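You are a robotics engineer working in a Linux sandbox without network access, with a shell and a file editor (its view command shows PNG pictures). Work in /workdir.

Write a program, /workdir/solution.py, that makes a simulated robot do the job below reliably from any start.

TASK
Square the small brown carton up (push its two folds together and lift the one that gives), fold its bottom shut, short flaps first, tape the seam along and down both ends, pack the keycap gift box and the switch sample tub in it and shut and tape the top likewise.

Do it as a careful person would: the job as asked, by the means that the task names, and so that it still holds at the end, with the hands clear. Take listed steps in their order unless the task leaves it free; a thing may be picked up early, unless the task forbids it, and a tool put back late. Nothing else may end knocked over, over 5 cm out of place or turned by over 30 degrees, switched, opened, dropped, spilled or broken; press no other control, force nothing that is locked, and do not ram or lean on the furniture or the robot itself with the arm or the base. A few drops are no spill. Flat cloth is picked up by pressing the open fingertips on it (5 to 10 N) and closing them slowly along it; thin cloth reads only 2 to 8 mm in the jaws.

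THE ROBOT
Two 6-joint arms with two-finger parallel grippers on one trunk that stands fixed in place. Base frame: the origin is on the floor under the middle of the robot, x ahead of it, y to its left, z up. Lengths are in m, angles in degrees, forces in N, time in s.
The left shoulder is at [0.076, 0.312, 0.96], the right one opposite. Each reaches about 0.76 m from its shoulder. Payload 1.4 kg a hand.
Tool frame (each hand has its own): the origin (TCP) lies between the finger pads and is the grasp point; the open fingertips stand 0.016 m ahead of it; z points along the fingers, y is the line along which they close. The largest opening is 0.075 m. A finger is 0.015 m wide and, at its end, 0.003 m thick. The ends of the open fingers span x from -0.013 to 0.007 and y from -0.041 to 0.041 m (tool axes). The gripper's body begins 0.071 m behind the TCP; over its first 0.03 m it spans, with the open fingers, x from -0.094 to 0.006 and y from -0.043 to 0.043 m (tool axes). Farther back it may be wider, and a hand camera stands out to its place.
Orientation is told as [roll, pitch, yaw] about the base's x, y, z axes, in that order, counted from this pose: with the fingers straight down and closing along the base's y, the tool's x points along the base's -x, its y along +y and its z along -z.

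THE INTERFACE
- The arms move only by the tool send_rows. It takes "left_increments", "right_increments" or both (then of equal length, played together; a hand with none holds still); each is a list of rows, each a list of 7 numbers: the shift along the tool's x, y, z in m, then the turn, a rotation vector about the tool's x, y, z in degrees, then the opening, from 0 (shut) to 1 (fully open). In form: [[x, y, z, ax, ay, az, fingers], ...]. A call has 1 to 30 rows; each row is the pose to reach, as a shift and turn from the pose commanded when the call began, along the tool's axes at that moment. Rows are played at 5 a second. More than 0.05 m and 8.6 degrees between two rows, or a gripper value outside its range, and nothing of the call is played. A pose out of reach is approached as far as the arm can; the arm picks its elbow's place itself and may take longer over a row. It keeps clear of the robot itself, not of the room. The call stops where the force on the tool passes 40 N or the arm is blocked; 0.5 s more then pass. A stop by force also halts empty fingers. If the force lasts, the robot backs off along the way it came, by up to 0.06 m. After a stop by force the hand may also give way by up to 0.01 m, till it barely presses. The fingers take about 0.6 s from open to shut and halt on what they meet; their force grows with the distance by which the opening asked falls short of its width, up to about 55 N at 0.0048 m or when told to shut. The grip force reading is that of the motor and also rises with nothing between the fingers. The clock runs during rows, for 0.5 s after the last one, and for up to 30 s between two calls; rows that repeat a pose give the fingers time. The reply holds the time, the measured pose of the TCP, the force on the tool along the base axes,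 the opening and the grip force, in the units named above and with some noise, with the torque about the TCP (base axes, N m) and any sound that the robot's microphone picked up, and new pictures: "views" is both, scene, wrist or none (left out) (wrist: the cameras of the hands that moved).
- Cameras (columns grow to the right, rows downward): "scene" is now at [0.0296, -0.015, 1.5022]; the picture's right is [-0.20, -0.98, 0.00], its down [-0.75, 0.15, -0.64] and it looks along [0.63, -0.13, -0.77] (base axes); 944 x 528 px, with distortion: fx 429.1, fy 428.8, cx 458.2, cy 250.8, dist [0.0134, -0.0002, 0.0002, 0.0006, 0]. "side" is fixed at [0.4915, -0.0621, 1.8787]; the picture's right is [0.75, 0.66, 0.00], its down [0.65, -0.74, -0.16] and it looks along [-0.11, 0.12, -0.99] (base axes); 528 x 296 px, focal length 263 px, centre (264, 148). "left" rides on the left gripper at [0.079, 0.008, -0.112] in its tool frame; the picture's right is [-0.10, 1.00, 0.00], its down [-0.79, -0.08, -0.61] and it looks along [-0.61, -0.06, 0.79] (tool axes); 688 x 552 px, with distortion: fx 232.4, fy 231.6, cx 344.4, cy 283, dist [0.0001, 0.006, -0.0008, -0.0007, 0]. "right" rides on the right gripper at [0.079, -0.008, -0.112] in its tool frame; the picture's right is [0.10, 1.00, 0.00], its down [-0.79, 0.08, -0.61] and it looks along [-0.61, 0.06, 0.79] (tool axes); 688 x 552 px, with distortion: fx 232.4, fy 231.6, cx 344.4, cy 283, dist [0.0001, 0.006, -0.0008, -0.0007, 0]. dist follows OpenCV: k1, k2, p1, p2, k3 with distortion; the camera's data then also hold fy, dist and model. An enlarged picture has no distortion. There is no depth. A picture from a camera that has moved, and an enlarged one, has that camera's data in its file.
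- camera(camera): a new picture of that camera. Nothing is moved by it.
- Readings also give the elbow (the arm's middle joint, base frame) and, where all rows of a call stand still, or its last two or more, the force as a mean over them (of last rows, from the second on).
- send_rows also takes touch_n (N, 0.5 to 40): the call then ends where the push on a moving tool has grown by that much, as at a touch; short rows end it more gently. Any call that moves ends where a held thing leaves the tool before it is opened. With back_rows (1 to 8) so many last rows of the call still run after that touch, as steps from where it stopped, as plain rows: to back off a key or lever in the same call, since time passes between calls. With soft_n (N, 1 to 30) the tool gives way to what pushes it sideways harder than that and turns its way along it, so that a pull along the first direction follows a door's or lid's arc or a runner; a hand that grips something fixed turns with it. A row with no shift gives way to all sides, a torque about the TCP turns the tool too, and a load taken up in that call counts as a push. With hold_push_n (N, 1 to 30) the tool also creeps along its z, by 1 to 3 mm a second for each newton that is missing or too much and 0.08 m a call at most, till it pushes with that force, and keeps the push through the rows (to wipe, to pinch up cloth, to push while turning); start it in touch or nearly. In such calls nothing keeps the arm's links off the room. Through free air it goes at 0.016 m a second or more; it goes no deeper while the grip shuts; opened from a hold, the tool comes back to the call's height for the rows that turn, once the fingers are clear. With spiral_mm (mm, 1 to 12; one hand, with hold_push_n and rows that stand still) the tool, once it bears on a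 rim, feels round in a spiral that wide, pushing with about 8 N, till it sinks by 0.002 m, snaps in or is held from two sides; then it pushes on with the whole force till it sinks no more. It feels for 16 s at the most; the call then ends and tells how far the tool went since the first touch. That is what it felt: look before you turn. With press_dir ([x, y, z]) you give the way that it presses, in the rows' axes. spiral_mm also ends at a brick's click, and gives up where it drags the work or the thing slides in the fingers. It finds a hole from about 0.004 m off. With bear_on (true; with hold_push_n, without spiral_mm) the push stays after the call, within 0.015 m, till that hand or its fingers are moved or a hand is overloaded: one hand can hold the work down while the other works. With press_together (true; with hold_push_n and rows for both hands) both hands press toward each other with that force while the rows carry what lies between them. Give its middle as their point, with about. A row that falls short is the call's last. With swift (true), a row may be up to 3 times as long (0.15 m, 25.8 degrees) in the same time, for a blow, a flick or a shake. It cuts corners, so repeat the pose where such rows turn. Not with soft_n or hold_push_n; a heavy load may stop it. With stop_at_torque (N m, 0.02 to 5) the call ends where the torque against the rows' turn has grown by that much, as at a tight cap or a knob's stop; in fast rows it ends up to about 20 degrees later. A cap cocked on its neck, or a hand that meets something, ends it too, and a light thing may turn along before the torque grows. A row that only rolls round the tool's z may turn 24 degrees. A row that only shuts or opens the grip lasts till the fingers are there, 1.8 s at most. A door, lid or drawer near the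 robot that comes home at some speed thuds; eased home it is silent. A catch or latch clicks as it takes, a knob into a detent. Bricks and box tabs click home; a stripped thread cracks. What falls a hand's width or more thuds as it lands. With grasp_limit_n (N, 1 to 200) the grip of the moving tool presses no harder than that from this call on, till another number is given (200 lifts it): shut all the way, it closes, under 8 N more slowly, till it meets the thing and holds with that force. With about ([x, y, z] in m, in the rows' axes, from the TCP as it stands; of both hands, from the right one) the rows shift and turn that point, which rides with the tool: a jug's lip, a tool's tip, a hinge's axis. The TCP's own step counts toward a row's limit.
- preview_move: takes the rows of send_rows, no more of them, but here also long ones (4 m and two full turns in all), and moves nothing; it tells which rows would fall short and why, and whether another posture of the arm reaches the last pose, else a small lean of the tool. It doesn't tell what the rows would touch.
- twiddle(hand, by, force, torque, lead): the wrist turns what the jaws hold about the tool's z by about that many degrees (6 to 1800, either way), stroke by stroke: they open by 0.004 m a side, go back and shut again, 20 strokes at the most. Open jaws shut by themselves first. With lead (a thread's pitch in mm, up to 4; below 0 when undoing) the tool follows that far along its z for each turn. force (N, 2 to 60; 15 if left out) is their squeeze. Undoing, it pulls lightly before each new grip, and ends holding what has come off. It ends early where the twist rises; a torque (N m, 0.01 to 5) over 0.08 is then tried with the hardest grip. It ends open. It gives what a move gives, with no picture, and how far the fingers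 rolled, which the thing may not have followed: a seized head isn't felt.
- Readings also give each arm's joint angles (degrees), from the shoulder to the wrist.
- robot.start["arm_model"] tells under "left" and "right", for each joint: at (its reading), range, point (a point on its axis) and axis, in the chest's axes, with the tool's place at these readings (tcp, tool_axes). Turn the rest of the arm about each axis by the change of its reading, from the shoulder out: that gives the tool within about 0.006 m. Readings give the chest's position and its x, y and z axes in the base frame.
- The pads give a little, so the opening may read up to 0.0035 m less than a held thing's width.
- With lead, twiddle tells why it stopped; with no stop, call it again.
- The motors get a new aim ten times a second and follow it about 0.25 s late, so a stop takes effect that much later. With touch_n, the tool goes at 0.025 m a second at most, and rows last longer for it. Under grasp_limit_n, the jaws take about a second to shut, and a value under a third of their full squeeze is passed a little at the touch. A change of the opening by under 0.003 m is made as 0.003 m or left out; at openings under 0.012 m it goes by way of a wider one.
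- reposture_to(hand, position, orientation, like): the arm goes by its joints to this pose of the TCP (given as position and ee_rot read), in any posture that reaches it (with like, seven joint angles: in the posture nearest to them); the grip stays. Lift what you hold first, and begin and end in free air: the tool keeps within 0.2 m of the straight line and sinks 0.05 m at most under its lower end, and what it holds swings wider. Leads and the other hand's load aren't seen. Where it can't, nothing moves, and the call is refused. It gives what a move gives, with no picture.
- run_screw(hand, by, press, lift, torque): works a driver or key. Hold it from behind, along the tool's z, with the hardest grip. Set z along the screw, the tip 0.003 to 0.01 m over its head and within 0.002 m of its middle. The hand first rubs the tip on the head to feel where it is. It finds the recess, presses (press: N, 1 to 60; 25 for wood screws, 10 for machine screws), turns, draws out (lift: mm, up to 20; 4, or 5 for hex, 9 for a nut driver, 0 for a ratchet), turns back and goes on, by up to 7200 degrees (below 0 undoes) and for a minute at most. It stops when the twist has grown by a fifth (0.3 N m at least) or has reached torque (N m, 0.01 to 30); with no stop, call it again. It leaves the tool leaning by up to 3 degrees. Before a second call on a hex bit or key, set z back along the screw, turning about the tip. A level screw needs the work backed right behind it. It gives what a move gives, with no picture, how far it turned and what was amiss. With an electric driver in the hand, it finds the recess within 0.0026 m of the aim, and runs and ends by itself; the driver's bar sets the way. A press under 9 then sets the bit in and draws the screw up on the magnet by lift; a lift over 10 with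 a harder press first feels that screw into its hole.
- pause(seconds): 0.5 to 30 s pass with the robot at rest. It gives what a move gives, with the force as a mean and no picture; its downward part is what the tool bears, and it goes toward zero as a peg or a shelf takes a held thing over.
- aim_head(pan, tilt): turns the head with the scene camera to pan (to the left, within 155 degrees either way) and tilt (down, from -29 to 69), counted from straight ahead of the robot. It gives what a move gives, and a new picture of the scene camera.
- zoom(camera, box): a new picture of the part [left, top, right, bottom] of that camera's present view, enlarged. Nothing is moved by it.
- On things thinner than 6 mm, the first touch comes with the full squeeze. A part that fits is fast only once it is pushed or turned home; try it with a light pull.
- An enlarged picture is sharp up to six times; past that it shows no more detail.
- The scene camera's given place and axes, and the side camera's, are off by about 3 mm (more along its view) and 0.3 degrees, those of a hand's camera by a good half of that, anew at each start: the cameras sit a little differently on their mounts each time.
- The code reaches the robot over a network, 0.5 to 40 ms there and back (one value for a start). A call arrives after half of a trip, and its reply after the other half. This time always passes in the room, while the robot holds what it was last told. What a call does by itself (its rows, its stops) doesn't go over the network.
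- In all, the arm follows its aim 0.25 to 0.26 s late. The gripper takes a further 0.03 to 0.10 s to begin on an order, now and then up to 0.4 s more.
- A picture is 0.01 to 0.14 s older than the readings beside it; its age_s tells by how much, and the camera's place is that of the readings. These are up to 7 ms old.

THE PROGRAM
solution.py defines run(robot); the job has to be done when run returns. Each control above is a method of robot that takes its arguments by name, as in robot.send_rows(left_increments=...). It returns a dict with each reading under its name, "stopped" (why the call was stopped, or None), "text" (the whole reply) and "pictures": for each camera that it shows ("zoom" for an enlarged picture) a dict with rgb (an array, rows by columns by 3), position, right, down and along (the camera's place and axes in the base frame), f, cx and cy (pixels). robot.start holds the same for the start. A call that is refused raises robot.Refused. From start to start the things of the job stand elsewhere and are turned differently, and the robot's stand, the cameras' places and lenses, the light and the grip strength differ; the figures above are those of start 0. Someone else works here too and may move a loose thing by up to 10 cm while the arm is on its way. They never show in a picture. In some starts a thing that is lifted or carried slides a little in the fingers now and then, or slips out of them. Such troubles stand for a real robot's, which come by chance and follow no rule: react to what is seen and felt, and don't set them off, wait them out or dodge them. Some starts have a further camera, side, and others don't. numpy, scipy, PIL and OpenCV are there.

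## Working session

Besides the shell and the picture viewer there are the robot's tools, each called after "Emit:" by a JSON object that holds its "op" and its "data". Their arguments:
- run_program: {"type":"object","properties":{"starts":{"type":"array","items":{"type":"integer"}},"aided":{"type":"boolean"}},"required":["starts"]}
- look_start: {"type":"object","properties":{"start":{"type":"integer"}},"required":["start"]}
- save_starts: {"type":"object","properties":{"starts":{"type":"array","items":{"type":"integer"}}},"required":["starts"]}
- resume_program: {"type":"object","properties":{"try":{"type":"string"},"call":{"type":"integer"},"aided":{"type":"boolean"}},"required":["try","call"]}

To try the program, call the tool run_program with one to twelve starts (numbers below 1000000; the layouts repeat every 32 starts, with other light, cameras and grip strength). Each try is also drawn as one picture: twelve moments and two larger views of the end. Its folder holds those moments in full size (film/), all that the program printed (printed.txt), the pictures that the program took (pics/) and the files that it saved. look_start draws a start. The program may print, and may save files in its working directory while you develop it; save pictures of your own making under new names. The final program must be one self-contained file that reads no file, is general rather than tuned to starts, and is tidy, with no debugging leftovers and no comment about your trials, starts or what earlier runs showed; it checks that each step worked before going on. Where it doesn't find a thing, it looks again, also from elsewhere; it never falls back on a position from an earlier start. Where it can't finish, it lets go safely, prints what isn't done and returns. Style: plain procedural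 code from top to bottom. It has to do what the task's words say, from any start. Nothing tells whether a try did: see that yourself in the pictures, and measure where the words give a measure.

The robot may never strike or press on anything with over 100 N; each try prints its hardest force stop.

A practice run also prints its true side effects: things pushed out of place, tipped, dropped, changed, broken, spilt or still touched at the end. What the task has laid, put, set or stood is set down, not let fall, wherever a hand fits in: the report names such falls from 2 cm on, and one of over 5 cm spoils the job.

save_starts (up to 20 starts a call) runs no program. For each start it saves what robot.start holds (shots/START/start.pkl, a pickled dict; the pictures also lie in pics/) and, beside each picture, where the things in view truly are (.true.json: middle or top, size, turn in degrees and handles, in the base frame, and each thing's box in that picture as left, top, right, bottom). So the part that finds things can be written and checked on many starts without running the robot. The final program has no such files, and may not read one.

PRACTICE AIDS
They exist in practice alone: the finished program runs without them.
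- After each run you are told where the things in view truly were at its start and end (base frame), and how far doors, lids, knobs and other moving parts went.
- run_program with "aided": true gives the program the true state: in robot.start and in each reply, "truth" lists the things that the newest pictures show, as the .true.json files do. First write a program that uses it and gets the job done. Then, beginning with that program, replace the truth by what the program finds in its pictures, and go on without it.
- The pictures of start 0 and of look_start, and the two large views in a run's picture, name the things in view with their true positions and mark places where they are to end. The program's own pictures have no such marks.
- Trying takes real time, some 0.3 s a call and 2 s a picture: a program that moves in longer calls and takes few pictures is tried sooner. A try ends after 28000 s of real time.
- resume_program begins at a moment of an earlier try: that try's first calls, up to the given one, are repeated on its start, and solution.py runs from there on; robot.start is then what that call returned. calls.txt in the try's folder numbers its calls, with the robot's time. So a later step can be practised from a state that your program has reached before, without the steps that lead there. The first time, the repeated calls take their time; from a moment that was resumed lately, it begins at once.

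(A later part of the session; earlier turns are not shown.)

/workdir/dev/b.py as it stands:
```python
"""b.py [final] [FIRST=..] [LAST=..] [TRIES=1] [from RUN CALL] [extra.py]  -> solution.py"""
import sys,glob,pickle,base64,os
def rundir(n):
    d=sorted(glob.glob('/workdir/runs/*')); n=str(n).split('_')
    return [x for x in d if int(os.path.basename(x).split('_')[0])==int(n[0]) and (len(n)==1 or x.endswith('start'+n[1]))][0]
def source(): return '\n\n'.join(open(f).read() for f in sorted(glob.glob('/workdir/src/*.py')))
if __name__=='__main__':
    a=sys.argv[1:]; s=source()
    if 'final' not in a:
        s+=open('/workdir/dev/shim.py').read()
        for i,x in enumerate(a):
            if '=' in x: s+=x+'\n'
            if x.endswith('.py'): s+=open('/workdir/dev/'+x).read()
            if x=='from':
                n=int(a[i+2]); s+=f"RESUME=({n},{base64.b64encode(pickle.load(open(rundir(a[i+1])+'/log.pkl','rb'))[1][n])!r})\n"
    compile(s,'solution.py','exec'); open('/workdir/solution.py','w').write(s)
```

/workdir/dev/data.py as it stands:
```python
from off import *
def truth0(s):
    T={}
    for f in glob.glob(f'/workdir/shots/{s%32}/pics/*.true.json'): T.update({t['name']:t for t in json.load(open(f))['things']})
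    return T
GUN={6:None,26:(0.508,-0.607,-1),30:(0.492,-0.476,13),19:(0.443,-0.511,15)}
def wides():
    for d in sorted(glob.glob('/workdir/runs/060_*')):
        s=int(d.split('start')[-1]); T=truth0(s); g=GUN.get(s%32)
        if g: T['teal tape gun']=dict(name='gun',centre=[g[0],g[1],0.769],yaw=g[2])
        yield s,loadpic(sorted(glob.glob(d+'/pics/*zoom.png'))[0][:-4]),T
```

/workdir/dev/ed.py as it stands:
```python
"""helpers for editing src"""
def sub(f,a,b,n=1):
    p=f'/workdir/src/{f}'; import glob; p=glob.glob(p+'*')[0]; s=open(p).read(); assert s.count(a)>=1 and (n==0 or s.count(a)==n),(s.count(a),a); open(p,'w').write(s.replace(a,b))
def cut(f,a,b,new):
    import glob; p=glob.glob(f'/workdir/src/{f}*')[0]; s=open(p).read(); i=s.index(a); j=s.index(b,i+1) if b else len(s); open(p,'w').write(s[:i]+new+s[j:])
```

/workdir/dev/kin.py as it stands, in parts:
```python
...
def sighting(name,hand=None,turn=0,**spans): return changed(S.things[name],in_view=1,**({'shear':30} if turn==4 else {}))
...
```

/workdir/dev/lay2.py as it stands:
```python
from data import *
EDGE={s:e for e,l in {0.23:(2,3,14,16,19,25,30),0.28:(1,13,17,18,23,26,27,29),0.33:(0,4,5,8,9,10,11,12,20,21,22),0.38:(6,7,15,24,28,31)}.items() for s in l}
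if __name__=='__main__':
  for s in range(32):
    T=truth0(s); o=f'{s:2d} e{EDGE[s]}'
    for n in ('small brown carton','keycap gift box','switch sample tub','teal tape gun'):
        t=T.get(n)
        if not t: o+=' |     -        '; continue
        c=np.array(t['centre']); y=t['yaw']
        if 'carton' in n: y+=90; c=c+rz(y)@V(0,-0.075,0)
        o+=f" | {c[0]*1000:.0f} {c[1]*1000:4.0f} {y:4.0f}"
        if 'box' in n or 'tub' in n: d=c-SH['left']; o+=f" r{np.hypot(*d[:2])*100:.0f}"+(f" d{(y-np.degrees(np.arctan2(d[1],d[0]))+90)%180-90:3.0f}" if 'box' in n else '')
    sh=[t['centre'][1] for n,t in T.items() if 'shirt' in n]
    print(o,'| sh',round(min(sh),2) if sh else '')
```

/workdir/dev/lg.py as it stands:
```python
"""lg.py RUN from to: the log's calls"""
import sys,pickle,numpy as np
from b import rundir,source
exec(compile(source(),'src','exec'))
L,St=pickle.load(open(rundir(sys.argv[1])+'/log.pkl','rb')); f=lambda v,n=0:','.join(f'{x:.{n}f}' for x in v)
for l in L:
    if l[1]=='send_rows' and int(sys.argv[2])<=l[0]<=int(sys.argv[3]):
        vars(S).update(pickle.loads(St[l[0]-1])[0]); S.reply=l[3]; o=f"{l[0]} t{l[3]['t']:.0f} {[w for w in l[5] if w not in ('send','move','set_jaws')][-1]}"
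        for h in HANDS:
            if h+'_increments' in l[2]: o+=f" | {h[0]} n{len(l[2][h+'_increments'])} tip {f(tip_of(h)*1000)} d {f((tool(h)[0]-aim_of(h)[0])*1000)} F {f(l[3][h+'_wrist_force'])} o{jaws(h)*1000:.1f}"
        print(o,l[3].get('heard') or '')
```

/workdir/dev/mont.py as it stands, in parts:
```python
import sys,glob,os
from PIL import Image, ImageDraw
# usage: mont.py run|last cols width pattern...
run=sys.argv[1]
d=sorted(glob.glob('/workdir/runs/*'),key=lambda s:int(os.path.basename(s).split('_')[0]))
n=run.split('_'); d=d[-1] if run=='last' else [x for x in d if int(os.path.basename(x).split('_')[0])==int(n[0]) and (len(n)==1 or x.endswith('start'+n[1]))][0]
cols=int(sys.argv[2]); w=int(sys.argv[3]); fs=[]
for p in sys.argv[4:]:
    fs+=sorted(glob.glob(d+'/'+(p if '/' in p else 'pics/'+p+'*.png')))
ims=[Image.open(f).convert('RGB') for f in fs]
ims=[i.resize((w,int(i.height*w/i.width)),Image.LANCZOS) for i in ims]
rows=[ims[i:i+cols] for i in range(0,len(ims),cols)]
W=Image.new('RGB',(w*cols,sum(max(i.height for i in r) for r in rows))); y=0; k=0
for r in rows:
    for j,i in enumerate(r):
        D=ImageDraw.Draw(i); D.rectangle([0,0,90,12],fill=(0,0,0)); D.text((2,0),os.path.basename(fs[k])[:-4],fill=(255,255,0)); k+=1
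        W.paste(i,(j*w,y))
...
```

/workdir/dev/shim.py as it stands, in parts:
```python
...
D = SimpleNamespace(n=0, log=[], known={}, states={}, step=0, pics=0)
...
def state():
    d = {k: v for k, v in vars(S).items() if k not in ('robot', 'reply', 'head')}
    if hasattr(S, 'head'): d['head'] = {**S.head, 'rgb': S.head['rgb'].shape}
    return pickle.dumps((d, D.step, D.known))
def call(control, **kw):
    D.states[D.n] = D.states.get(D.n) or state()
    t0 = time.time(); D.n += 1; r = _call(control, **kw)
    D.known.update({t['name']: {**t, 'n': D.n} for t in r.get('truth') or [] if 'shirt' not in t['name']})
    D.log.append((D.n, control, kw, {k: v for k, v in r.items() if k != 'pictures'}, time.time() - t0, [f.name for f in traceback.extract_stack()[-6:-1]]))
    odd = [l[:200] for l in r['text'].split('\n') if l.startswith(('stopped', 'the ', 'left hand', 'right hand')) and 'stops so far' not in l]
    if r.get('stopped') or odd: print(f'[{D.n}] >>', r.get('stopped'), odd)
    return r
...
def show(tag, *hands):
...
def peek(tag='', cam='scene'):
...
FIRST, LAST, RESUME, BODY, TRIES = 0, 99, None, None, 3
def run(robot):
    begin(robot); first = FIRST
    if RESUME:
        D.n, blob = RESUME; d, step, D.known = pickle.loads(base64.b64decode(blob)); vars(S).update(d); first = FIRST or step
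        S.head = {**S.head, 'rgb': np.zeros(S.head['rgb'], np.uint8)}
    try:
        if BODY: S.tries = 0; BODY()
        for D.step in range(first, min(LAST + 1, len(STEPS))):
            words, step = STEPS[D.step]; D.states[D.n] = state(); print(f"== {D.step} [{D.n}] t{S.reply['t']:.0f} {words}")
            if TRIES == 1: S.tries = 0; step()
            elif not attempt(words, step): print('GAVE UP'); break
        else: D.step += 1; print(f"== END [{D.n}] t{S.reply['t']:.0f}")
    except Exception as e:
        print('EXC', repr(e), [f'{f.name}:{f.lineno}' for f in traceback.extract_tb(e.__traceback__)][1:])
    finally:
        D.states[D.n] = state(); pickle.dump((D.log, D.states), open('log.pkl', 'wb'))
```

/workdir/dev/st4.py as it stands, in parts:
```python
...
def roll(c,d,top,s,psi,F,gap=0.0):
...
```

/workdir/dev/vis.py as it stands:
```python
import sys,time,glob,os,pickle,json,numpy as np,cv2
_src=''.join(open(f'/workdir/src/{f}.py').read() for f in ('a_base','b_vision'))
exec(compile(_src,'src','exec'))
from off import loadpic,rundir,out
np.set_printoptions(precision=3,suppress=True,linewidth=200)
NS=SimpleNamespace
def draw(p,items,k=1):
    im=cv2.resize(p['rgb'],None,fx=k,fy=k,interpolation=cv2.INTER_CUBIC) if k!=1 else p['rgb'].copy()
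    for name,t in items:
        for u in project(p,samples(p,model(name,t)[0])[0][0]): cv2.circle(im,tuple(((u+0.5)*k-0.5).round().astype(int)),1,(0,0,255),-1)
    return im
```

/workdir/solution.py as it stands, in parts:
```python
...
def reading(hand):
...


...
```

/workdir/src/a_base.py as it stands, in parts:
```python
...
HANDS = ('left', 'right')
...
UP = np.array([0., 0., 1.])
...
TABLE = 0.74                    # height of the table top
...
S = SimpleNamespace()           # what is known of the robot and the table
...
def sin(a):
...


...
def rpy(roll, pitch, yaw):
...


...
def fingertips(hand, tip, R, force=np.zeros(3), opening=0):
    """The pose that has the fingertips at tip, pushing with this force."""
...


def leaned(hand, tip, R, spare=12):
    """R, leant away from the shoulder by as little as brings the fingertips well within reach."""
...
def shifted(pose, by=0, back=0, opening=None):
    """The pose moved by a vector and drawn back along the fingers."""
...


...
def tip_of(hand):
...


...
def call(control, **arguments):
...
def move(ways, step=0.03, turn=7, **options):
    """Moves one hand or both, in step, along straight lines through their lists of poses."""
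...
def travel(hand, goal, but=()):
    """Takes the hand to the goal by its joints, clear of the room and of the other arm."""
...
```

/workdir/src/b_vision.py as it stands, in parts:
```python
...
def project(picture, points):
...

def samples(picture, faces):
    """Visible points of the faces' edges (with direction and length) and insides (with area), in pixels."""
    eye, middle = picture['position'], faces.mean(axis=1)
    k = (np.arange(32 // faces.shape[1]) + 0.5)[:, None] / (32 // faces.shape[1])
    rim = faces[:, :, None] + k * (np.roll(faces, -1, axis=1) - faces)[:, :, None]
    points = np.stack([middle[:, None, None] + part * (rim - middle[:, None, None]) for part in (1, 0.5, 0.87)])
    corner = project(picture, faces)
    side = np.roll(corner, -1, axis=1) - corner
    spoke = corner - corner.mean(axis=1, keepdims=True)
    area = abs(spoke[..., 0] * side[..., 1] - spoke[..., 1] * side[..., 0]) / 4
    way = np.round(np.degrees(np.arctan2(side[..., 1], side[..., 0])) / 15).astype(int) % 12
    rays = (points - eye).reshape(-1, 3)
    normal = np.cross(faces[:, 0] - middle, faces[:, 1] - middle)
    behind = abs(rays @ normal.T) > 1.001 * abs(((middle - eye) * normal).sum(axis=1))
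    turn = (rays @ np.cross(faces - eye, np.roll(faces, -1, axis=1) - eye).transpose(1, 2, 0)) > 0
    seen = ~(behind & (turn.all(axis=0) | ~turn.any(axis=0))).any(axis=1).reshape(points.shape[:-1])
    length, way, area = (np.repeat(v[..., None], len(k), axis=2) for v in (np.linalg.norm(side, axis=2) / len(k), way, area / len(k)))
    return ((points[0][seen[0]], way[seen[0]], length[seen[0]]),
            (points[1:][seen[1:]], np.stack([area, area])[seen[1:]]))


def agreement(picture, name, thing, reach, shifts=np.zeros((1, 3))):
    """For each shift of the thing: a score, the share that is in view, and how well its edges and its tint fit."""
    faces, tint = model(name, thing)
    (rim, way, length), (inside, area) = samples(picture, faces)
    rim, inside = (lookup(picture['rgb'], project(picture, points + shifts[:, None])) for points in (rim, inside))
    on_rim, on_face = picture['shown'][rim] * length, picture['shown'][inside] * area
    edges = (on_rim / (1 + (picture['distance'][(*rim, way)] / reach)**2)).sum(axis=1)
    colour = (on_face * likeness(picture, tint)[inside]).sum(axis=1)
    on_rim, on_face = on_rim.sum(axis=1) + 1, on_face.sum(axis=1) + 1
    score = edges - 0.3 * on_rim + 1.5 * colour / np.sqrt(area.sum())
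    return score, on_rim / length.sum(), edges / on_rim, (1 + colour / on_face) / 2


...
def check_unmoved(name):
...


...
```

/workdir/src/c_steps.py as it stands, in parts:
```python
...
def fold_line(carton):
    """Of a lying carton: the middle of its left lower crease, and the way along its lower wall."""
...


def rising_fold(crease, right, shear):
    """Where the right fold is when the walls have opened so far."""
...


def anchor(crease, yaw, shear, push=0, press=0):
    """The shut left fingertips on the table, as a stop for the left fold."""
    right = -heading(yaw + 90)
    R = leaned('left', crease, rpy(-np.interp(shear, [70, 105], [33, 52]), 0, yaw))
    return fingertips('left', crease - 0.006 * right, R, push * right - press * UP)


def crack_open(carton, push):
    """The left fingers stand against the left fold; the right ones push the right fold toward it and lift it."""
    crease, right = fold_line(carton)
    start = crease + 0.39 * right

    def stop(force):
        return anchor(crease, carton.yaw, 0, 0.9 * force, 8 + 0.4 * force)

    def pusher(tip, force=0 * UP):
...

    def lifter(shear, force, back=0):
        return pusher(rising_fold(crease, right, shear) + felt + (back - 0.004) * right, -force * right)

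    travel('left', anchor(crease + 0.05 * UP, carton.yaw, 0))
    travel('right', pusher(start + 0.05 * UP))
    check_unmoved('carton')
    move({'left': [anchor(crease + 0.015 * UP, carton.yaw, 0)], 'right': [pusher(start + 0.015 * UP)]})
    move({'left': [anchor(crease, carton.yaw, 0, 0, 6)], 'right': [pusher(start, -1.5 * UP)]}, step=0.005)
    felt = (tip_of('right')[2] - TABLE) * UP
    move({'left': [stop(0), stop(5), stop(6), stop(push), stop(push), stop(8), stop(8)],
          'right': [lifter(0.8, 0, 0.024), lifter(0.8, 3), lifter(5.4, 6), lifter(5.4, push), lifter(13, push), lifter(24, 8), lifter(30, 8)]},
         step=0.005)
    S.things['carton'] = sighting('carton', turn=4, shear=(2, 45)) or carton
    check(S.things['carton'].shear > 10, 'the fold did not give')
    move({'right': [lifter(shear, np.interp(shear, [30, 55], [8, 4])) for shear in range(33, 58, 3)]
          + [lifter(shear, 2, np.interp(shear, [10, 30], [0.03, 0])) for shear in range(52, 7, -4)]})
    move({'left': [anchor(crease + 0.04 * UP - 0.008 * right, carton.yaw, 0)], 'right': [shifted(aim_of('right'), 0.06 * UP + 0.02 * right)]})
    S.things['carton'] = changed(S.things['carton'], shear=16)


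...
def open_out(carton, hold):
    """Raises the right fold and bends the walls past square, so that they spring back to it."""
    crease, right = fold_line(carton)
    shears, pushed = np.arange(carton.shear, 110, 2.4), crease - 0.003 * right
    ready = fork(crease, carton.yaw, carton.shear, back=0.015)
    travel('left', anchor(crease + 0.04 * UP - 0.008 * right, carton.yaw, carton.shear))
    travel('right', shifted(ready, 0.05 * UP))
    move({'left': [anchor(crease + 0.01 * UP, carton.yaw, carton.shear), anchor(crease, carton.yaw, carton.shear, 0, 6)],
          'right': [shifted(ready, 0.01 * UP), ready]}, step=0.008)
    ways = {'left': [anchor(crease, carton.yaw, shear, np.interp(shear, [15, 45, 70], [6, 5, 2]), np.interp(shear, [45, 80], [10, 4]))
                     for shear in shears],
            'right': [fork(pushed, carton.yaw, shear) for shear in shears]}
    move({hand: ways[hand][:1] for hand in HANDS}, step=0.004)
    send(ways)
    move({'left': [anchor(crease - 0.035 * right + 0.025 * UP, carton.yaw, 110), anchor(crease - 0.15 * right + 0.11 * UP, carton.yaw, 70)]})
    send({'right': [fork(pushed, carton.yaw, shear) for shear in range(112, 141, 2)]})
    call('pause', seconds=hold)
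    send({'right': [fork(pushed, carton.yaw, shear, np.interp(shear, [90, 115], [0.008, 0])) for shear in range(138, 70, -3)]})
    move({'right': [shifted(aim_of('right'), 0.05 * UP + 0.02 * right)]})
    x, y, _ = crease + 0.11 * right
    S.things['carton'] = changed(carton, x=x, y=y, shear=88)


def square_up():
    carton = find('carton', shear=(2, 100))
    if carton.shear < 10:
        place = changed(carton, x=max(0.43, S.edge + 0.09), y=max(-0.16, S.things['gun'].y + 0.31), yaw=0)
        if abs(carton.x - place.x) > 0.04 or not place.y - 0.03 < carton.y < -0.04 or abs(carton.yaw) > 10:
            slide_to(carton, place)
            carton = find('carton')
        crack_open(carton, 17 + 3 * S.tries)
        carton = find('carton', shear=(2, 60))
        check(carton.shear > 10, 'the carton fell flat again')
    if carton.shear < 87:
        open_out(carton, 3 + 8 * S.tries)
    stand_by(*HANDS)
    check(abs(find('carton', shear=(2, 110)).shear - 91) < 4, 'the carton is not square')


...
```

View /workdir/tmp/m.jpg

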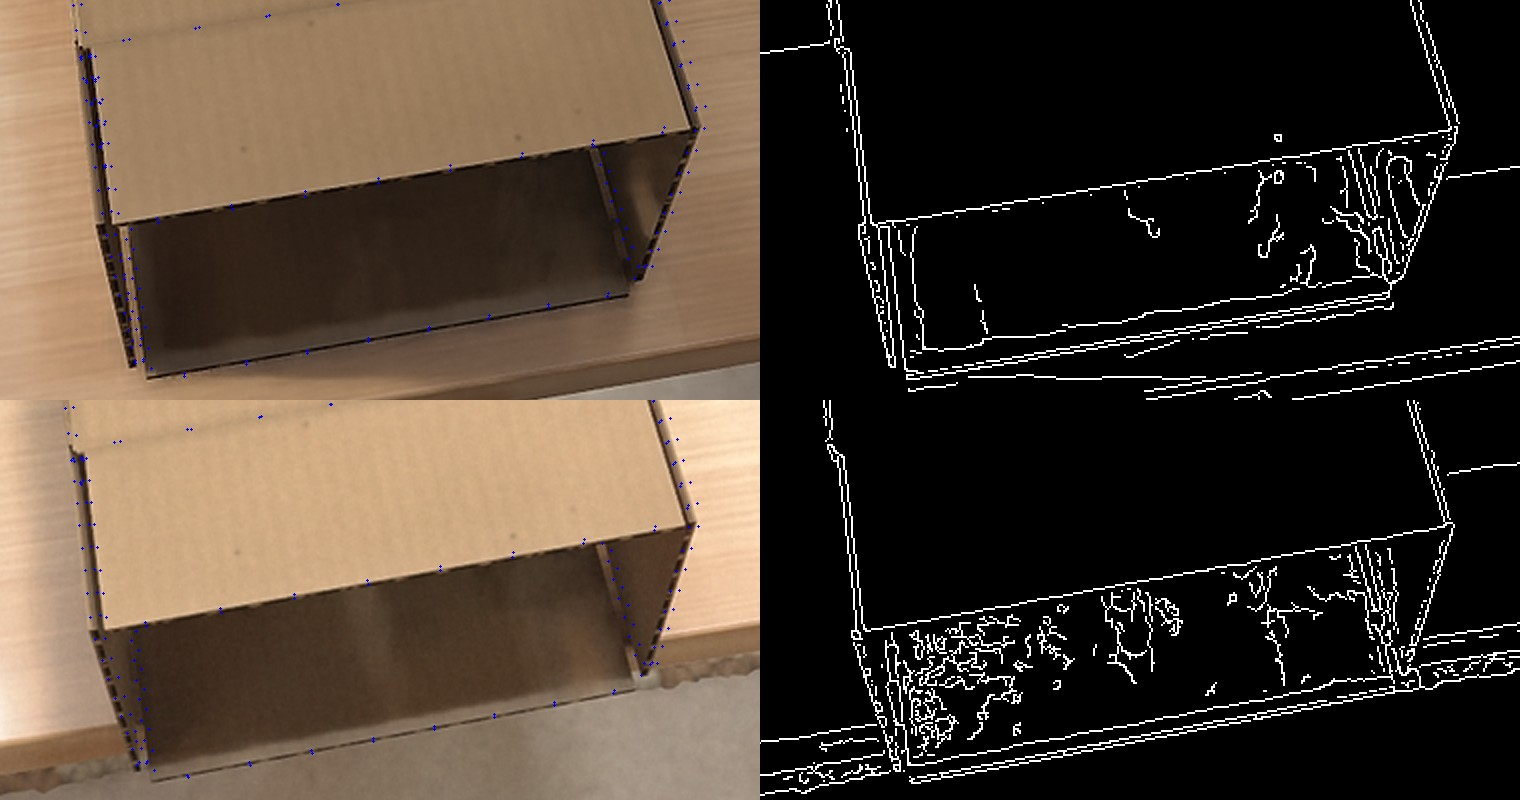

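```bash
cd /workdir/dev; cat > x.py <<'EOF'
from ed import *
cut('b','def samples(picture','def agreement(','''def samples(picture, faces, reach):
    """Visible points of the faces' edges (with direction and length) and insides (with area), in pixels."""
    eye, middle = picture['position'], faces.mean(axis=1)
    k = (np.arange(32 // faces.shape[1]) + 0.5)[:, None] / (32 // faces.shape[1])
    rim = faces[:, :, None] + k * (np.roll(faces, -1, axis=1) - faces)[:, :, None]
    points = np.stack([middle[:, None, None] + part * (rim - middle[:, None, None]) for part in (1, 0.5, 0.87)])
    corner = project(picture, faces) @ [1, 1j]
    side = np.roll(corner, -1, axis=1) - corner
    area = abs(((corner - corner.mean(axis=1, keepdims=True)).conj() * side).imag) / 4
    rays = (points - eye).reshape(-1, 3)
    normal = np.cross(faces[:, 0] - middle, faces[:, 1] - middle)
    behind = abs(rays @ normal.T) > 1.001 * abs(((middle - eye) * normal).sum(axis=1))
    turn = (rays @ np.cross(faces - eye, np.roll(faces, -1, axis=1) - eye).transpose(1, 2, 0)) > 0
    seen = ~(behind & (turn.all(axis=0) | ~turn.any(axis=0))).any(axis=1).reshape(points.shape[:-1])
    side, area = (np.repeat(v[..., None] / len(k), len(k), axis=2) for v in (side, area))
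    rim, side = rim[seen[0]], side[seen[0]] + 1e-6
    # Edges that fall on one another in the picture count as one.
    spot, length = project(picture, rim) @ [1, 1j], abs(side)
    off, skew = (spot - spot[:, None]) * (length / side)[:, None], np.angle(side / side[:, None])
    shared = np.clip((length + length[:, None]) / 2 - abs(off.real), 0, np.minimum(length, length[:, None]))
    crowd = (shared / (1 + (off.imag / reach)**4) * (abs(np.sin(skew)) < 0.3)).sum(axis=1) / length
    way = np.round(np.angle(side, deg=True) / 15).astype(int) % 12
    return (rim, way, length / crowd), (points[1:][seen[1:]], np.stack([area, area])[seen[1:]])


''')
sub('b','samples(picture, faces)\n','samples(picture, faces, reach)\n')
EOF
python3 x.py; sed -i 's/samples(p,model(name,t)\[0\])/samples(p,model(name,t)[0],1)/' vis.py; python3 refit.py 62_18:99 62_0:99 62_7:101 62_18:82 62_0:85 62_3:49 62_7:67 62_0:52 62_7:54
```

```text
62_18:99 {'x': 0.439, 'y': -0.08, 'yaw': 0.639, 'shear': 90.0, 'score': 1348.167, 'in_view': 1.0, 'edges': 0.643, 'colour': 0.825} 6.2
62_0:99 {'x': 0.439, 'y': -0.047, 'yaw': 1.004, 'shear': 89.62, 'score': 1255.958, 'in_view': 1.0, 'edges': 0.6, 'colour': 0.854} 6.2
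62_7:101 {'x': 0.499, 'y': -0.072, 'yaw': -2.105, 'shear': 89.361, 'score': 1354.837, 'in_view': 1.0, 'edges': 0.606, 'colour': 0.837} 6.6
62_18:82 {'x': 0.441, 'y': -0.148, 'yaw': 0.428, 'shear': 30.595, 'score': 1360.375, 'in_view': 0.982, 'edges': 0.625, 'colour': 0.876} 4.4
62_0:85 {'x': 0.445, 'y': -0.123, 'yaw': 1.004, 'shear': 15.133, 'score': 1270.898, 'in_view': 1.0, 'edges': 0.606, 'colour': 0.874} 4.4
62_3:49 {'x': 0.404, 'y': -0.113, 'yaw': -5.368, 'shear': 2.0, 'score': 1001.157, 'in_view': 0.939, 'edges': 0.549, 'colour': 0.899} 3.8
62_7:67 {'x': 0.523, 'y': -0.159, 'yaw': -14.656, 'shear': 4.0, 'score': 1080.864, 'in_view': 1.0, 'edges': 0.554, 'colour': 0.877} 5.3
62_0:52 {'x': 0.506, 'y': 0.187, 'yaw': -29.683, 'score': 411.304, 'in_view': 1.002, 'edges': 0.933, 'colour': 0.63} 1.0
62_7:54 {'x': 0.651, 'y': 0.109, 'yaw': -59.568, 'score': 270.343, 'in_view': 0.852, 'edges': 0.677, 'colour': 0.772} 0.8
```

```bash
cd /workdir/dev; cat > x.py <<'EOF'
from ed import *
cut('b',"    spot, length = project(picture, rim)","    way = np.round(np.angle(side","""    spot, length = np.complex64(project(picture, rim) @ [1, 1j]), abs(side)
    back = np.complex64(length / side)
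    off = (spot - spot[:, None]) * back[:, None]
    i, j = np.nonzero((abs(off.imag) < 2.5 * reach) & (abs(off.real) < length.max(initial=0)))
    shared = np.clip((length[i] + length[j]) / 2 - abs(off.real[i, j]), 0, np.minimum(length[i], length[j]))
    crowd = np.bincount(i, shared / (1 + (off.imag[i, j] / reach)**4) * (abs((back[i] / back[j]).imag) < 0.3), len(rim)) / length
""")
EOF
python3 x.py; python3 refit.py 62_18:99 62_0:99 62_7:101 62_18:82 62_0:85 62_3:49
cat > x1.py <<'EOF'
def BODY():
    carton=S.things['carton']; crease, right = fold_line(carton); push=17
    stop=lambda force: anchor(crease, carton.yaw, 0, 0.9 * force, 8 + 0.4 * force)
    pusher=lambda tip, force=0 * UP: fingertips('right', tip, leaned('right', tip, rpy(16, 0, carton.yaw)), force)
    lifter=lambda shear, force, back=0: pusher(rising_fold(crease, right, shear) + felt + (back - 0.004) * right, -force * right)
    felt = (tip_of('right')[2] - TABLE) * UP
    print(crease, crease+0.37*right)
    for l,r in zip([stop(0), stop(5), stop(6), stop(push), stop(push)],[lifter(0.8, 0, 0.024), lifter(0.8, 3), lifter(5.4, 6), lifter(5.4, push), lifter(13, push)]):
        move({'left':[l],'right':[r]},step=0.005); show('',*HANDS); peek(); call('camera',camera='right')
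EOF
python3 b.py LAST=-1 from 62_3 46 x1.py
```

```text
62_18:99 {'x': 0.439, 'y': -0.08, 'yaw': 0.639, 'shear': 90.0, 'score': 1349.592, 'in_view': 1.0, 'edges': 0.643, 'colour': 0.825} 3.2
62_0:99 {'x': 0.44, 'y': -0.046, 'yaw': 1.177, 'shear': 88.18, 'score': 1250.129, 'in_view': 1.0, 'edges': 0.599, 'colour': 0.855} 3.3
62_7:101 {'x': 0.499, 'y': -0.072, 'yaw': -2.105, 'shear': 89.361, 'score': 1357.256, 'in_view': 1.0, 'edges': 0.606, 'colour': 0.837} 3.3
62_18:82 {'x': 0.441, 'y': -0.148, 'yaw': 0.428, 'shear': 30.595, 'score': 1362.965, 'in_view': 0.982, 'edges': 0.625, 'colour': 0.876} 1.7
62_0:85 {'x': 0.445, 'y': -0.123, 'yaw': 1.004, 'shear': 15.133, 'score': 1273.991, 'in_view': 1.0, 'edges': 0.607, 'colour': 0.874} 2.0
62_3:49 {'x': 0.404, 'y': -0.113, 'yaw': -5.368, 'shear': 2.0, 'score': 1005.915, 'in_view': 0.939, 'edges': 0.55, 'colour': 0.899} 1.6
```

Emit:
{"op": "resume_program", "data": {"try": "062_start3", "call": 46, "aided": true}}

```text
start 3: the program ran to its end; ended at 94 s after 1 calls; force stops 1, the hardest at 42 N; side effects: none; picture: runs/063_start3/film.png
truly, at the start (base frame, m): small brown carton middle [0.407, -0.033, 0.742], turned -95.0 degrees; keycap gift box middle [0.382, 0.204, 0.758], turned -169.0 degrees; small brown carton inside top [0.363, -0.029, 0.818], turned -95.0 degrees; switch sample tub middle [0.513, 0.301, 0.761], turned 41.0 degrees; folded green t-shirt middle [0.386, 0.564, 0.77], turned -89.0 degrees; folded green t-shirt middle [0.383, 0.555, 0.75], turned -91.0 degrees; teal tape gun middle [0.473, -0.458, 0.769], turned -2.0 degrees; small brown carton right bottom flap middle [0.306, -0.21, 0.744], turned to -0.0 degrees (shut 90.0, open 0.0); small brown carton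 right wall middle [0.391, -0.218, 0.744], turned to 2.0 degrees (shut 90.0, open 0.0); small brown carton back bottom flap middle [0.306, -0.175, 0.751], turned to 0.0 degrees (shut 90.0, open 0.0); small brown carton back wall middle [0.394, -0.183, 0.751], turned to 178.0 degrees (shut 90.0, open 0.0); small brown carton back top flap middle [0.483, -0.19, 0.751], turned to 0.0 degrees (shut 90.0, open 0.0)
truly, at the end (base frame, m): small brown carton middle [0.407, -0.033, 0.742], turned -95.0 degrees; keycap gift box middle [0.382, 0.204, 0.758], turned -169.0 degrees; small brown carton inside top [0.363, -0.029, 0.818], turned -95.0 degrees; switch sample tub middle [0.513, 0.301, 0.761], turned 41.0 degrees; small brown carton left wall middle [0.41, 0.002, 0.748], turned to 2.0 degrees (shut 90.0, open 0.0); small brown carton right wall middle [0.391, -0.218, 0.744], turned to 2.0 degrees (shut 90.0, open 0.0); small brown carton right bottom flap middle [0.306, -0.21, 0.744], turned to -0.0 degrees (shut 90.0, open 0.0); small brown carton left top flap middle [0.495, -0.006, 0.748], turned to 0.0 degrees (shut 90.0, open 0.0); small brown carton left bottom flap middle [0.326, 0.009, 0.748], turned to 0.0 degrees (shut 90.0, open 0.0); small brown carton back wall middle [0.394, -0.183, 0.751], turned to 178.0 degrees (shut 90.0, open 0.0); small brown carton back bottom flap middle [0.306, -0.175, 0.751], turned to 0.0 degrees (shut 90.0, open 0.0); small brown carton front top flap middle [0.496, -0.041, 0.742], turned to 0.0 degrees (shut 90.0, open 0.0); small brown carton front bottom flap middle [0.319, -0.026, 0.742], turned to 0.0 degrees (shut 90.0, open 0.0); small brown carton back top flap middle [0.483, -0.19, 0.751], turned to 0.0 degrees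 (shut 90.0, open 0.0); teal tape gun middle [0.473, -0.458, 0.769], turned -2.0 degrees; macro pad leaflet middle [0.671, -0.15, 0.873], turned 90.0 degrees
truly, parts that move: small brown carton right bottom flap turns from 90 (shut) to 0 (open) degrees: -0 at the start, -0 to -0 on the way, -0 at the end; small brown carton right wall turns from 90 (shut) to 0 (open) degrees: 2 at the start, 2 to 2 on the way, 2 at the end; small brown carton back bottom flap turns from 90 (shut) to 0 (open) degrees: 0 at the start, 0 to 0 on the way, 0 at the end; small brown carton back wall turns from 90 (shut) to 0 (open) degrees: 178 at the start, 178 to 178 on the way, 178 at the end; small brown carton back top flap turns from 90 (shut) to 0 (open) degrees: 0 at the start, 0 to 0 on the way, 0 at the end; small brown carton left wall turns from 90 (shut) to 0 (open) degrees: 2 at the start, 2 to 2 on the way, 2 at the end; small brown carton left bottom flap turns from 90 (shut) to 0 (open) degrees: 0 at the start, 0 to 0 on the way, 0 at the end; small brown carton front bottom flap turns from 90 (shut) to 0 (open) degrees: 0 at the start, 0 to 0 on the way, 0 at the end
[0.4193 0.0791 0.74  ] [ 0.3881 -0.2896  0.74  ]
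[47] >> stopped in row 13 (right hand): the force on the tool passed its limit at 42 N (the readings are from after the stop); the commanded pose is now the measured one ['stopped in row 13 (right hand): the force on the tool passed its limit at 42 N (the readings are from after the stop); the commanded pose is now the measured one']
EXC Trouble('a move fell short (stopped in row 13 (right hand): the force on the tool passed its limit at 42 N (the readings are from after the stop); the commanded pose is now the measured one)') ['BODY:1594', 'move:271', 'send:258', 'check:38']
```

```bash
cd /workdir/dev; python3 - <<'EOF'
s=open('shim.py').read()
s=s.replace("""    if hasattr(S, 'head')""","""    d.update(D.after)
    if hasattr(S, 'head')""")
s=s.replace("pics=0)","pics=0, after={})")
s=s.replace("""    D.known.update(""","""    D.after = {'sent': {h: reading(h) if r.get('stopped') else S.sent[h] for h in HANDS}, 'opening': dict(S.opening)}
    D.known.update(""")
s=s.replace("first = FIRST or step\n","first = FIRST or step\n        D.after = {'sent': dict(S.sent), 'opening': dict(S.opening)}\n")
open('shim.py','w').write(s)
s=open('lg.py').read().replace("St[l[0]-1]","St[l[0]]"); open('lg.py','w').write(s)
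EOF
python3 b.py LAST=-1 from 62_3 45 x1.py; sed -i 's/^RESUME=(45,/RESUME=(46,/' ../solution.py
```

```text
(no output)
```

Emit:
{"op": "resume_program", "data": {"try": "062_start3", "call": 46, "aided": true}}

```text
start 3: the program ran to its end; ended at 98 s after 15 calls; force stops 0; side effects: parcel carton is still touched; picture: runs/064_start3/film.png
truly, at the start (base frame, m): small brown carton middle [0.407, -0.033, 0.742], turned -95.0 degrees; keycap gift box middle [0.382, 0.204, 0.758], turned -169.0 degrees; small brown carton inside top [0.363, -0.029, 0.818], turned -95.0 degrees; switch sample tub middle [0.513, 0.301, 0.761], turned 41.0 degrees; folded green t-shirt middle [0.386, 0.564, 0.77], turned -89.0 degrees; folded green t-shirt middle [0.383, 0.555, 0.75], turned -91.0 degrees; teal tape gun middle [0.473, -0.458, 0.769], turned -2.0 degrees; small brown carton right bottom flap middle [0.306, -0.21, 0.744], turned to -0.0 degrees (shut 90.0, open 0.0); small brown carton right wall middle [0.391, -0.218, 0.744], turned to 2.0 degrees (shut 90.0, open 0.0); small brown carton back bottom flap middle [0.306, -0.175, 0.751], turned to 0.0 degrees (shut 90.0, open 0.0); small brown carton back wall middle [0.394, -0.183, 0.751], turned to 178.0 degrees (shut 90.0, open 0.0); small brown carton back top flap middle [0.483, -0.19, 0.751], turned to 0.0 degrees (shut 90.0, open 0.0)
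truly, at the end (base frame, m): small brown carton middle [0.408, -0.041, 0.742], turned -96.0 degrees; keycap gift box middle [0.382, 0.204, 0.758], turned -169.0 degrees; small brown carton inside top [0.364, -0.037, 0.818], turned -96.0 degrees; switch sample tub middle [0.513, 0.301, 0.761], turned 41.0 degrees; small brown carton back wall middle [0.393, -0.19, 0.751], turned to 178.0 degrees (shut 90.0, open 0.0); small brown carton left wall middle [0.411, -0.006, 0.748], turned to 2.0 degrees (shut 90.0, open 0.0); small brown carton right bottom flap middle [0.305, -0.217, 0.744], turned to -0.0 degrees (shut 90.0, open 0.0); small brown carton back bottom flap middle [0.305, -0.182, 0.751], turned to 0.0 degrees (shut 90.0, open 0.0); small brown carton left top flap middle [0.496, -0.014, 0.748], turned to 0.0 degrees (shut 90.0, open 0.0); small brown carton back top flap middle [0.482, -0.199, 0.751], turned to 0.0 degrees (shut 90.0, open 0.0); small brown carton left bottom flap middle [0.327, 0.002, 0.748], turned to 0.0 degrees (shut 90.0, open 0.0); small brown carton front top flap middle [0.496, -0.05, 0.742], turned to 0.0 degrees (shut 90.0, open 0.0); small brown carton front bottom flap middle [0.32, -0.033, 0.742], turned to 0.0 degrees (shut 90.0, open 0.0); teal tape gun middle [0.473, -0.458, 0.769], turned -2.0 degrees; macro pad leaflet middle [0.671, -0.15, 0.873], turned 90.0 degrees; pad keycap middle [0.808, 0.101, 0.746], turned 87.0 degrees
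truly, parts that move: small brown carton right bottom flap turns from 90 (shut) to 0 (open) degrees: -0 at the start, -0 to -0 on the way, -0 at the end; small brown carton right wall turns from 90 (shut) to 0 (open) degrees: 2 at the start, 2 to 2 on the way, 2 at the end; small brown carton back bottom flap turns from 90 (shut) to 0 (open) degrees: 0 at the start, 0 to 0 on the way, 0 at the end; small brown carton back wall turns from 90 (shut) to 0 (open) degrees: 178 at the start, 178 to 178 on the way, 178 at the end; small brown carton back top flap turns from 90 (shut) to 0 (open) degrees: 0 at the start, 0 to 0 on the way, 0 at the end; small brown carton left wall turns from 90 (shut) to 0 (open) degrees: 2 at the start, 2 to 2 on the way, 2 at the end; small brown carton left top flap turns from 90 (shut) to 0 (open) degrees: 0 at the start, 0 to 0 on the way, 0 at the end; small brown carton left bottom flap turns from 90 (shut) to 0 (open) degrees: 0 at the start, 0 to 0 on the way, 0 at the end
[0.4193 0.0791 0.74  ] [ 0.3881 -0.2896  0.74  ]
[47]  l tip=419,91,736 d=-2,-6,10 F=3,3,12 o=0.0
[47]  r tip=386,-309,746 d=-1,0,0 F=-2,-0,0 o=0.0
[48]   T 400,-108,742 y-5 Kw=178 lw=2 rw=2
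[50]  l tip=418,89,736 d=-3,1,8 F=3,8,13 o=0.0
[50]  r tip=388,-278,748 d=-1,-2,-0 F=4,-1,-1 o=0.0
[51]   T 402,-97,742 y-5 Kw=178 lw=2 rw=2
[53]  l tip=418,89,737 d=-4,3,8 F=1,9,14 o=0.0
[53]  r tip=389,-266,763 d=-0,-1,-2 F=-1,-1,-0 o=0.0
[54]   T 402,-97,742 y-5 Kw=178 lw=2 rw=2
[56]  l tip=422,70,738 d=-1,5,1 F=-3,6,7 o=0.0
[56]  r tip=391,-230,780 d=1,-1,0 F=-0,0,1 o=0.0
[57]   T 400,-115,742 y-6 Kw=178 lw=2 rw=2
[59]  l tip=422,69,738 d=-1,4,1 F=-0,5,6 o=0.0
[59]  r tip=391,-226,798 d=1,0,-1 F=2,-2,-1 o=0.0
[60]   T 400,-116,742 y-6 Kw=178 lw=2 rw=2
== END [61] t98
```

```bash
cd /workdir/dev; cat > x.py <<'EOF'
from ed import *
cut('c',"    def lifter(shear, force, back=0):","    S.things['carton'] = sighting('carton', turn=4","""    def lifter(shear, force, back=0):
        return pusher(rising_fold(felt, right, shear) + back * right, -force * right)

    travel('left', anchor(crease + 0.05 * UP, carton.yaw, 0))
    travel('right', pusher(start + 0.05 * UP))
    check_unmoved('carton')
    move({'left': [anchor(crease + 0.015 * UP, carton.yaw, 0)], 'right': [pusher(start + 0.015 * UP)]})
    move({'left': [anchor(crease - 0.003 * UP, carton.yaw, 0), stop(0)], 'right': [pusher(start), pusher(start, -1.5 * UP)]}, step=0.005)
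    # The right fingertips feel where the table is, and where the fold is once the carton lies against the left ones.
    level = (tip_of('right')[2] - TABLE) * UP
    move({'left': [stop(4)], 'right': [pusher(crease + 0.356 * right + level + 0.003 * UP)]}, step=0.005)
    felt = crease + level + ((tip_of('right') - crease) @ right - 0.371) * right
    move({'left': [stop(0), stop(0), stop(4), stop(6), stop(push), stop(push), stop(8), stop(8)],
          'right': [lifter(0, 0, 0.01), lifter(height, 0, 0.008), lifter(height, 4), lifter(5.4, 7), lifter(5.4, push), lifter(13, push),
                    lifter(24, 8), lifter(30, 8)]}, step=0.005)
""")
sub('c',"def crack_open(carton, push):","def crack_open(carton, push, height):")
sub('c',"crack_open(carton, 17 + 3 * S.tries)","crack_open(carton, 18 + 2 * S.tries, (1.1, 0.6, 1.6)[S.tries])")
sub('c',"crease - 0.006 * right, R, push","crease - 0.007 * right, R, push")
sub('c',"""    move({'left': [anchor(crease + 0.01 * UP, carton.yaw, carton.shear), anchor(crease, carton.yaw, carton.shear, 0, 6)],
          'right': [shifted(ready, 0.01 * UP), ready]}, step=0.008)""","""    move({'left': [anchor(crease + up * UP, carton.yaw, carton.shear, 0, press) for up, press in ((0.01, 0), (-0.003, 0), (0, 6))],
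          'right': [shifted(ready, 0.01 * UP), ready, ready]}, step=0.008)""")
sub('c',"open_out(carton, 3 + 8 * S.tries)","open_out(carton, 4 + 8 * S.tries)")
sub('c',"shear - 91) < 4","shear - 90) < 4.5")
EOF
python3 x.py; python3 kin.py 3 | cut -c1-300; python3 b.py LAST=5 TRIES=1 from 62_3 40
```

```text
3 0.23 t590 2:gifl@crack_open=-0 2:gifl@open_out=-21 3:rooml@stand_up=-8 14:roomr@roll_to=-23 14:roomr@tape_seam=-4
```

Emit:
{"op": "resume_program", "data": {"try": "062_start3", "call": 40, "aided": true}}

```text
start 3: the program ran to its end; ended at 183 s after 43 calls; force stops 0; side effects: none; picture: runs/065_start3/film.png
truly, at the start (base frame, m): small brown carton middle [0.407, -0.033, 0.742], turned -95.0 degrees; keycap gift box middle [0.382, 0.204, 0.758], turned -169.0 degrees; small brown carton inside top [0.363, -0.029, 0.818], turned -95.0 degrees; switch sample tub middle [0.513, 0.301, 0.761], turned 41.0 degrees; folded green t-shirt middle [0.386, 0.564, 0.77], turned -89.0 degrees; folded green t-shirt middle [0.383, 0.555, 0.75], turned -91.0 degrees; teal tape gun middle [0.473, -0.458, 0.769], turned -2.0 degrees; small brown carton right bottom flap middle [0.306, -0.21, 0.744], turned to -0.0 degrees (shut 90.0, open 0.0); small brown carton right wall middle [0.391, -0.218, 0.744], turned to 2.0 degrees (shut 90.0, open 0.0); small brown carton back bottom flap middle [0.306, -0.175, 0.751], turned to 0.0 degrees (shut 90.0, open 0.0); small brown carton back wall middle [0.394, -0.183, 0.751], turned to 178.0 degrees (shut 90.0, open 0.0); small brown carton back top flap middle [0.483, -0.19, 0.751], turned to 0.0 degrees (shut 90.0, open 0.0)
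truly, at the end (base frame, m): small brown carton middle [0.33, -0.124, 0.866], turned -37.0 degrees; keycap gift box middle [0.38, 0.219, 0.758], turned -166.0 degrees; small brown carton inside top [0.376, -0.063, 0.911], turned -37.0 degrees; switch sample tub middle [0.513, 0.301, 0.761], turned 41.0 degrees; small brown carton front bottom flap middle [0.33, -0.124, 0.955], turned to 0.9 degrees (shut 90.0, open 0.0); small brown carton left bottom flap middle [0.309, -0.02, 0.951], turned to 0.0 degrees (shut 90.0, open 0.0); small brown carton right bottom flap middle [0.486, -0.156, 0.951], turned to -0.0 degrees (shut 90.0, open 0.0); small brown carton left wall middle [0.309, -0.02, 0.866], turned to 64.5 degrees (shut 90.0, open 0.0); small brown carton back bottom flap middle [0.467, -0.051, 0.955], turned to -3.2 degrees (shut 90.0, open 0.0); small brown carton front top flap middle [0.331, -0.124, 0.778], turned to 1.3 degrees (shut 90.0, open 0.0); small brown carton right wall middle [0.486, -0.156, 0.866], turned to 64.5 degrees (shut 90.0, open 0.0); small brown carton back wall middle [0.465, -0.052, 0.866], turned to 115.5 degrees (shut 90.0, open 0.0); small brown carton left top flap middle [0.309, -0.02, 0.782], turned to -0.3 degrees (shut 90.0, open 0.0); small brown carton right top flap middle [0.486, -0.156, 0.782], turned to -0.0 degrees (shut 90.0, open 0.0); small brown carton back top flap middle [0.465, -0.053, 0.778], turned to 0.6 degrees (shut 90.0, open 0.0); folded green t-shirt middle [0.386, 0.564, 0.77], turned -89.0 degrees
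truly, parts that move: small brown carton right bottom flap turns from 90 (shut) to 0 (open) degrees: -0 at the start, -0 to -0 on the way, -0 at the end; small brown carton right wall turns from 90 (shut) to 0 (open) degrees: 2 at the start, 2 to 135 on the way, 64.5 at the end; small brown carton back bottom flap turns from 90 (shut) to 0 (open) degrees: 0 at the start, -17.9 to 0.2 on the way, -3.2 at the end; small brown carton back wall turns from 90 (shut) to 0 (open) degrees: 178 at the start, 45 to 178 on the way, 115.5 at the end; small brown carton back top flap turns from 90 (shut) to 0 (open) degrees: 0 at the start, -8.7 to 0.6 on the way, 0.6 at the end; small brown carton left wall turns from 90 (shut) to 0 (open) degrees: 2 at the start, 2 to 135 on the way, 64.5 at the end; small brown carton left bottom flap turns from 90 (shut) to 0 (open) degrees: 0 at the start, 0 to 0 on the way, 0 at the end; small brown carton front bottom flap turns from 90 (shut) to 0 (open) degrees: 0 at the start, 0 to 0.9 on the way, 0.9 at the end
== 2 [40] t72 squaring the carton up
[41] carton 404,-105 y-5 s1 v1.00 e.61 c.91 T 400,-108,742 y-5 Kw=178 lw=2 rw=2
[44] carton 403,-105 y-5 v1.00 e.57 c.89 T 400,-108,742 y-5 Kw=178 lw=2 rw=2
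[50] carton 406,-85 y-5 s30 v.98 e.56 c.84 T 403,-89,742 y-5 Kw=149 lw=31 rw=31
[53] carton 406,-94 y-5 s16 v1.00 e.54 c.84 T 403,-97,742 y-5 Kw=163 lw=17 rw=17
[67] carton 407,-20 y-5 s89 v1.00 e.58 c.82 T 405,-20,742 y-5 Kw=90 lw=90 rw=90
== 3 [67] t143 standing the carton bottom up
[68] carton 407,-20 y-5 f-1 v1.00 e.58 c.82 T 405,-20,742 y-5 Kw=90 lw=90 rw=90
[70] carton 406,-17 y-5 v.79 e.56 c.82 T 405,-20,742 y-5 Kw=90 lw=90 rw=90
== 4 [77] t174 folding the bottom's short flaps
[78] carton 396,-79 y47 f5 n3 v.99 e.27 c.74 T 398,-89,866 y53 t90 Kbf=-3 Kw=116 lw=64 rw=64
[81] carton 393,-82 y47 f2 n2 v1.00 e.27 c.74 T 398,-89,866 y53 t90 Kbf=-3 Kw=116 lw=64 rw=64
[83] w carton 381,-59 y53 f29 n1 v.30 e.51 c.60 T 398,-89,866 y53 t90 Kbf=-3 Kw=116 lw=64 rw=64
EXC Trouble('the carton is not to be seen') ['fold_short_flaps:1160', 'drag_to:1093', 'find:665', 'check:38']
```

```bash
cd /workdir/dev; python3 lg.py 65_3 68 78; ls ../runs/065_start3/film ../runs/065_start3/pics; python3 mont.py 65_3 3 500 film/0[5-9]* film/10*
```

```text
69 t154 travel | l n26 tip 273,23,957 d -1,-1,1 F -2,-2,0 o59.9 
71 t156 stand_up | l n6 tip 330,-21,907 d -2,1,-1 F -2,3,1 o59.9 
72 t160 shut_on | l n1 tip 333,-24,916 d 1,-2,8 F 1,-1,0 o3.2 
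73 t165 stand_up | l n21 tip 453,-52,969 d 1,1,1 F -5,5,-2 o3.0 
74 t167 stand_up | l n9 tip 463,-53,957 d 6,-6,17 F 0,2,15 o3.0 
75 t168 release | l n1 tip 455,-47,940 d -1,-1,1 F -3,2,-1 o37.0 
76 t170 stand_up | l n6 tip 424,-29,1004 d -0,-1,-1 F -0,0,-0 o59.9 
77 t174 travel | l n17 tip 304,420,1004 d 0,-0,-0 F 1,1,1 o59.9 
../runs/065_start3/film:
00_0s.png
01_18s.png
02_28s.png
03_48s.png
04_62s.png
05_80s.png
06_97s.png
07_111s.png
08_128s.png
09_156s.png
10_174s.png
11_183s.png

../runs/065_start3/pics:
051_zoom.json
051_zoom.png
052_zoom.json
052_zoom.png
056_zoom.json
056_zoom.png
064_zoom.json
064_zoom.png
068_zoom.json
068_zoom.png
086_zoom.json
086_zoom.png
087_zoom.json
087_zoom.png
090_zoom.json
090_zoom.png
101_zoom.json
101_zoom.png
104_zoom.json
104_zoom.png
107_right.json
107_right.png
/workdir/runs/065_start3 6 (1500, 624)
```

View /workdir/tmp/m.jpg

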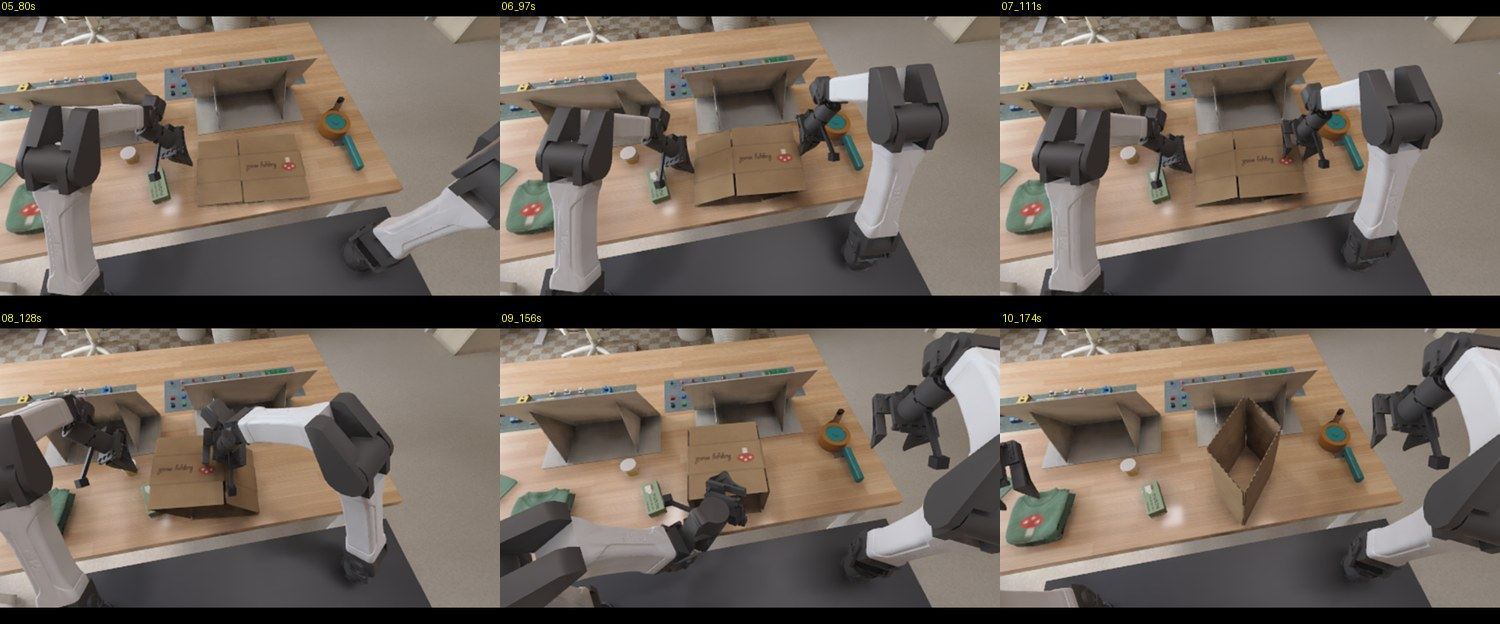

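```bash
cd /workdir/dev; cat > xs.py <<'EOF'
_move=move
def move(ways, **k):
    if any(f.name in SPLIT for f in traceback.extract_stack()[-2:-1]):
        for i in range(len(next(iter(ways.values())))):
            _move({h:w[i:i+1] for h,w in ways.items()}, **k); show('',*ways); peek()
    else: _move(ways, **k)
EOF
python3 b.py LAST=3 TRIES=1 "SPLIT=['stand_up']" from 65_3 67 xs.py
```

```text
(no output)
```

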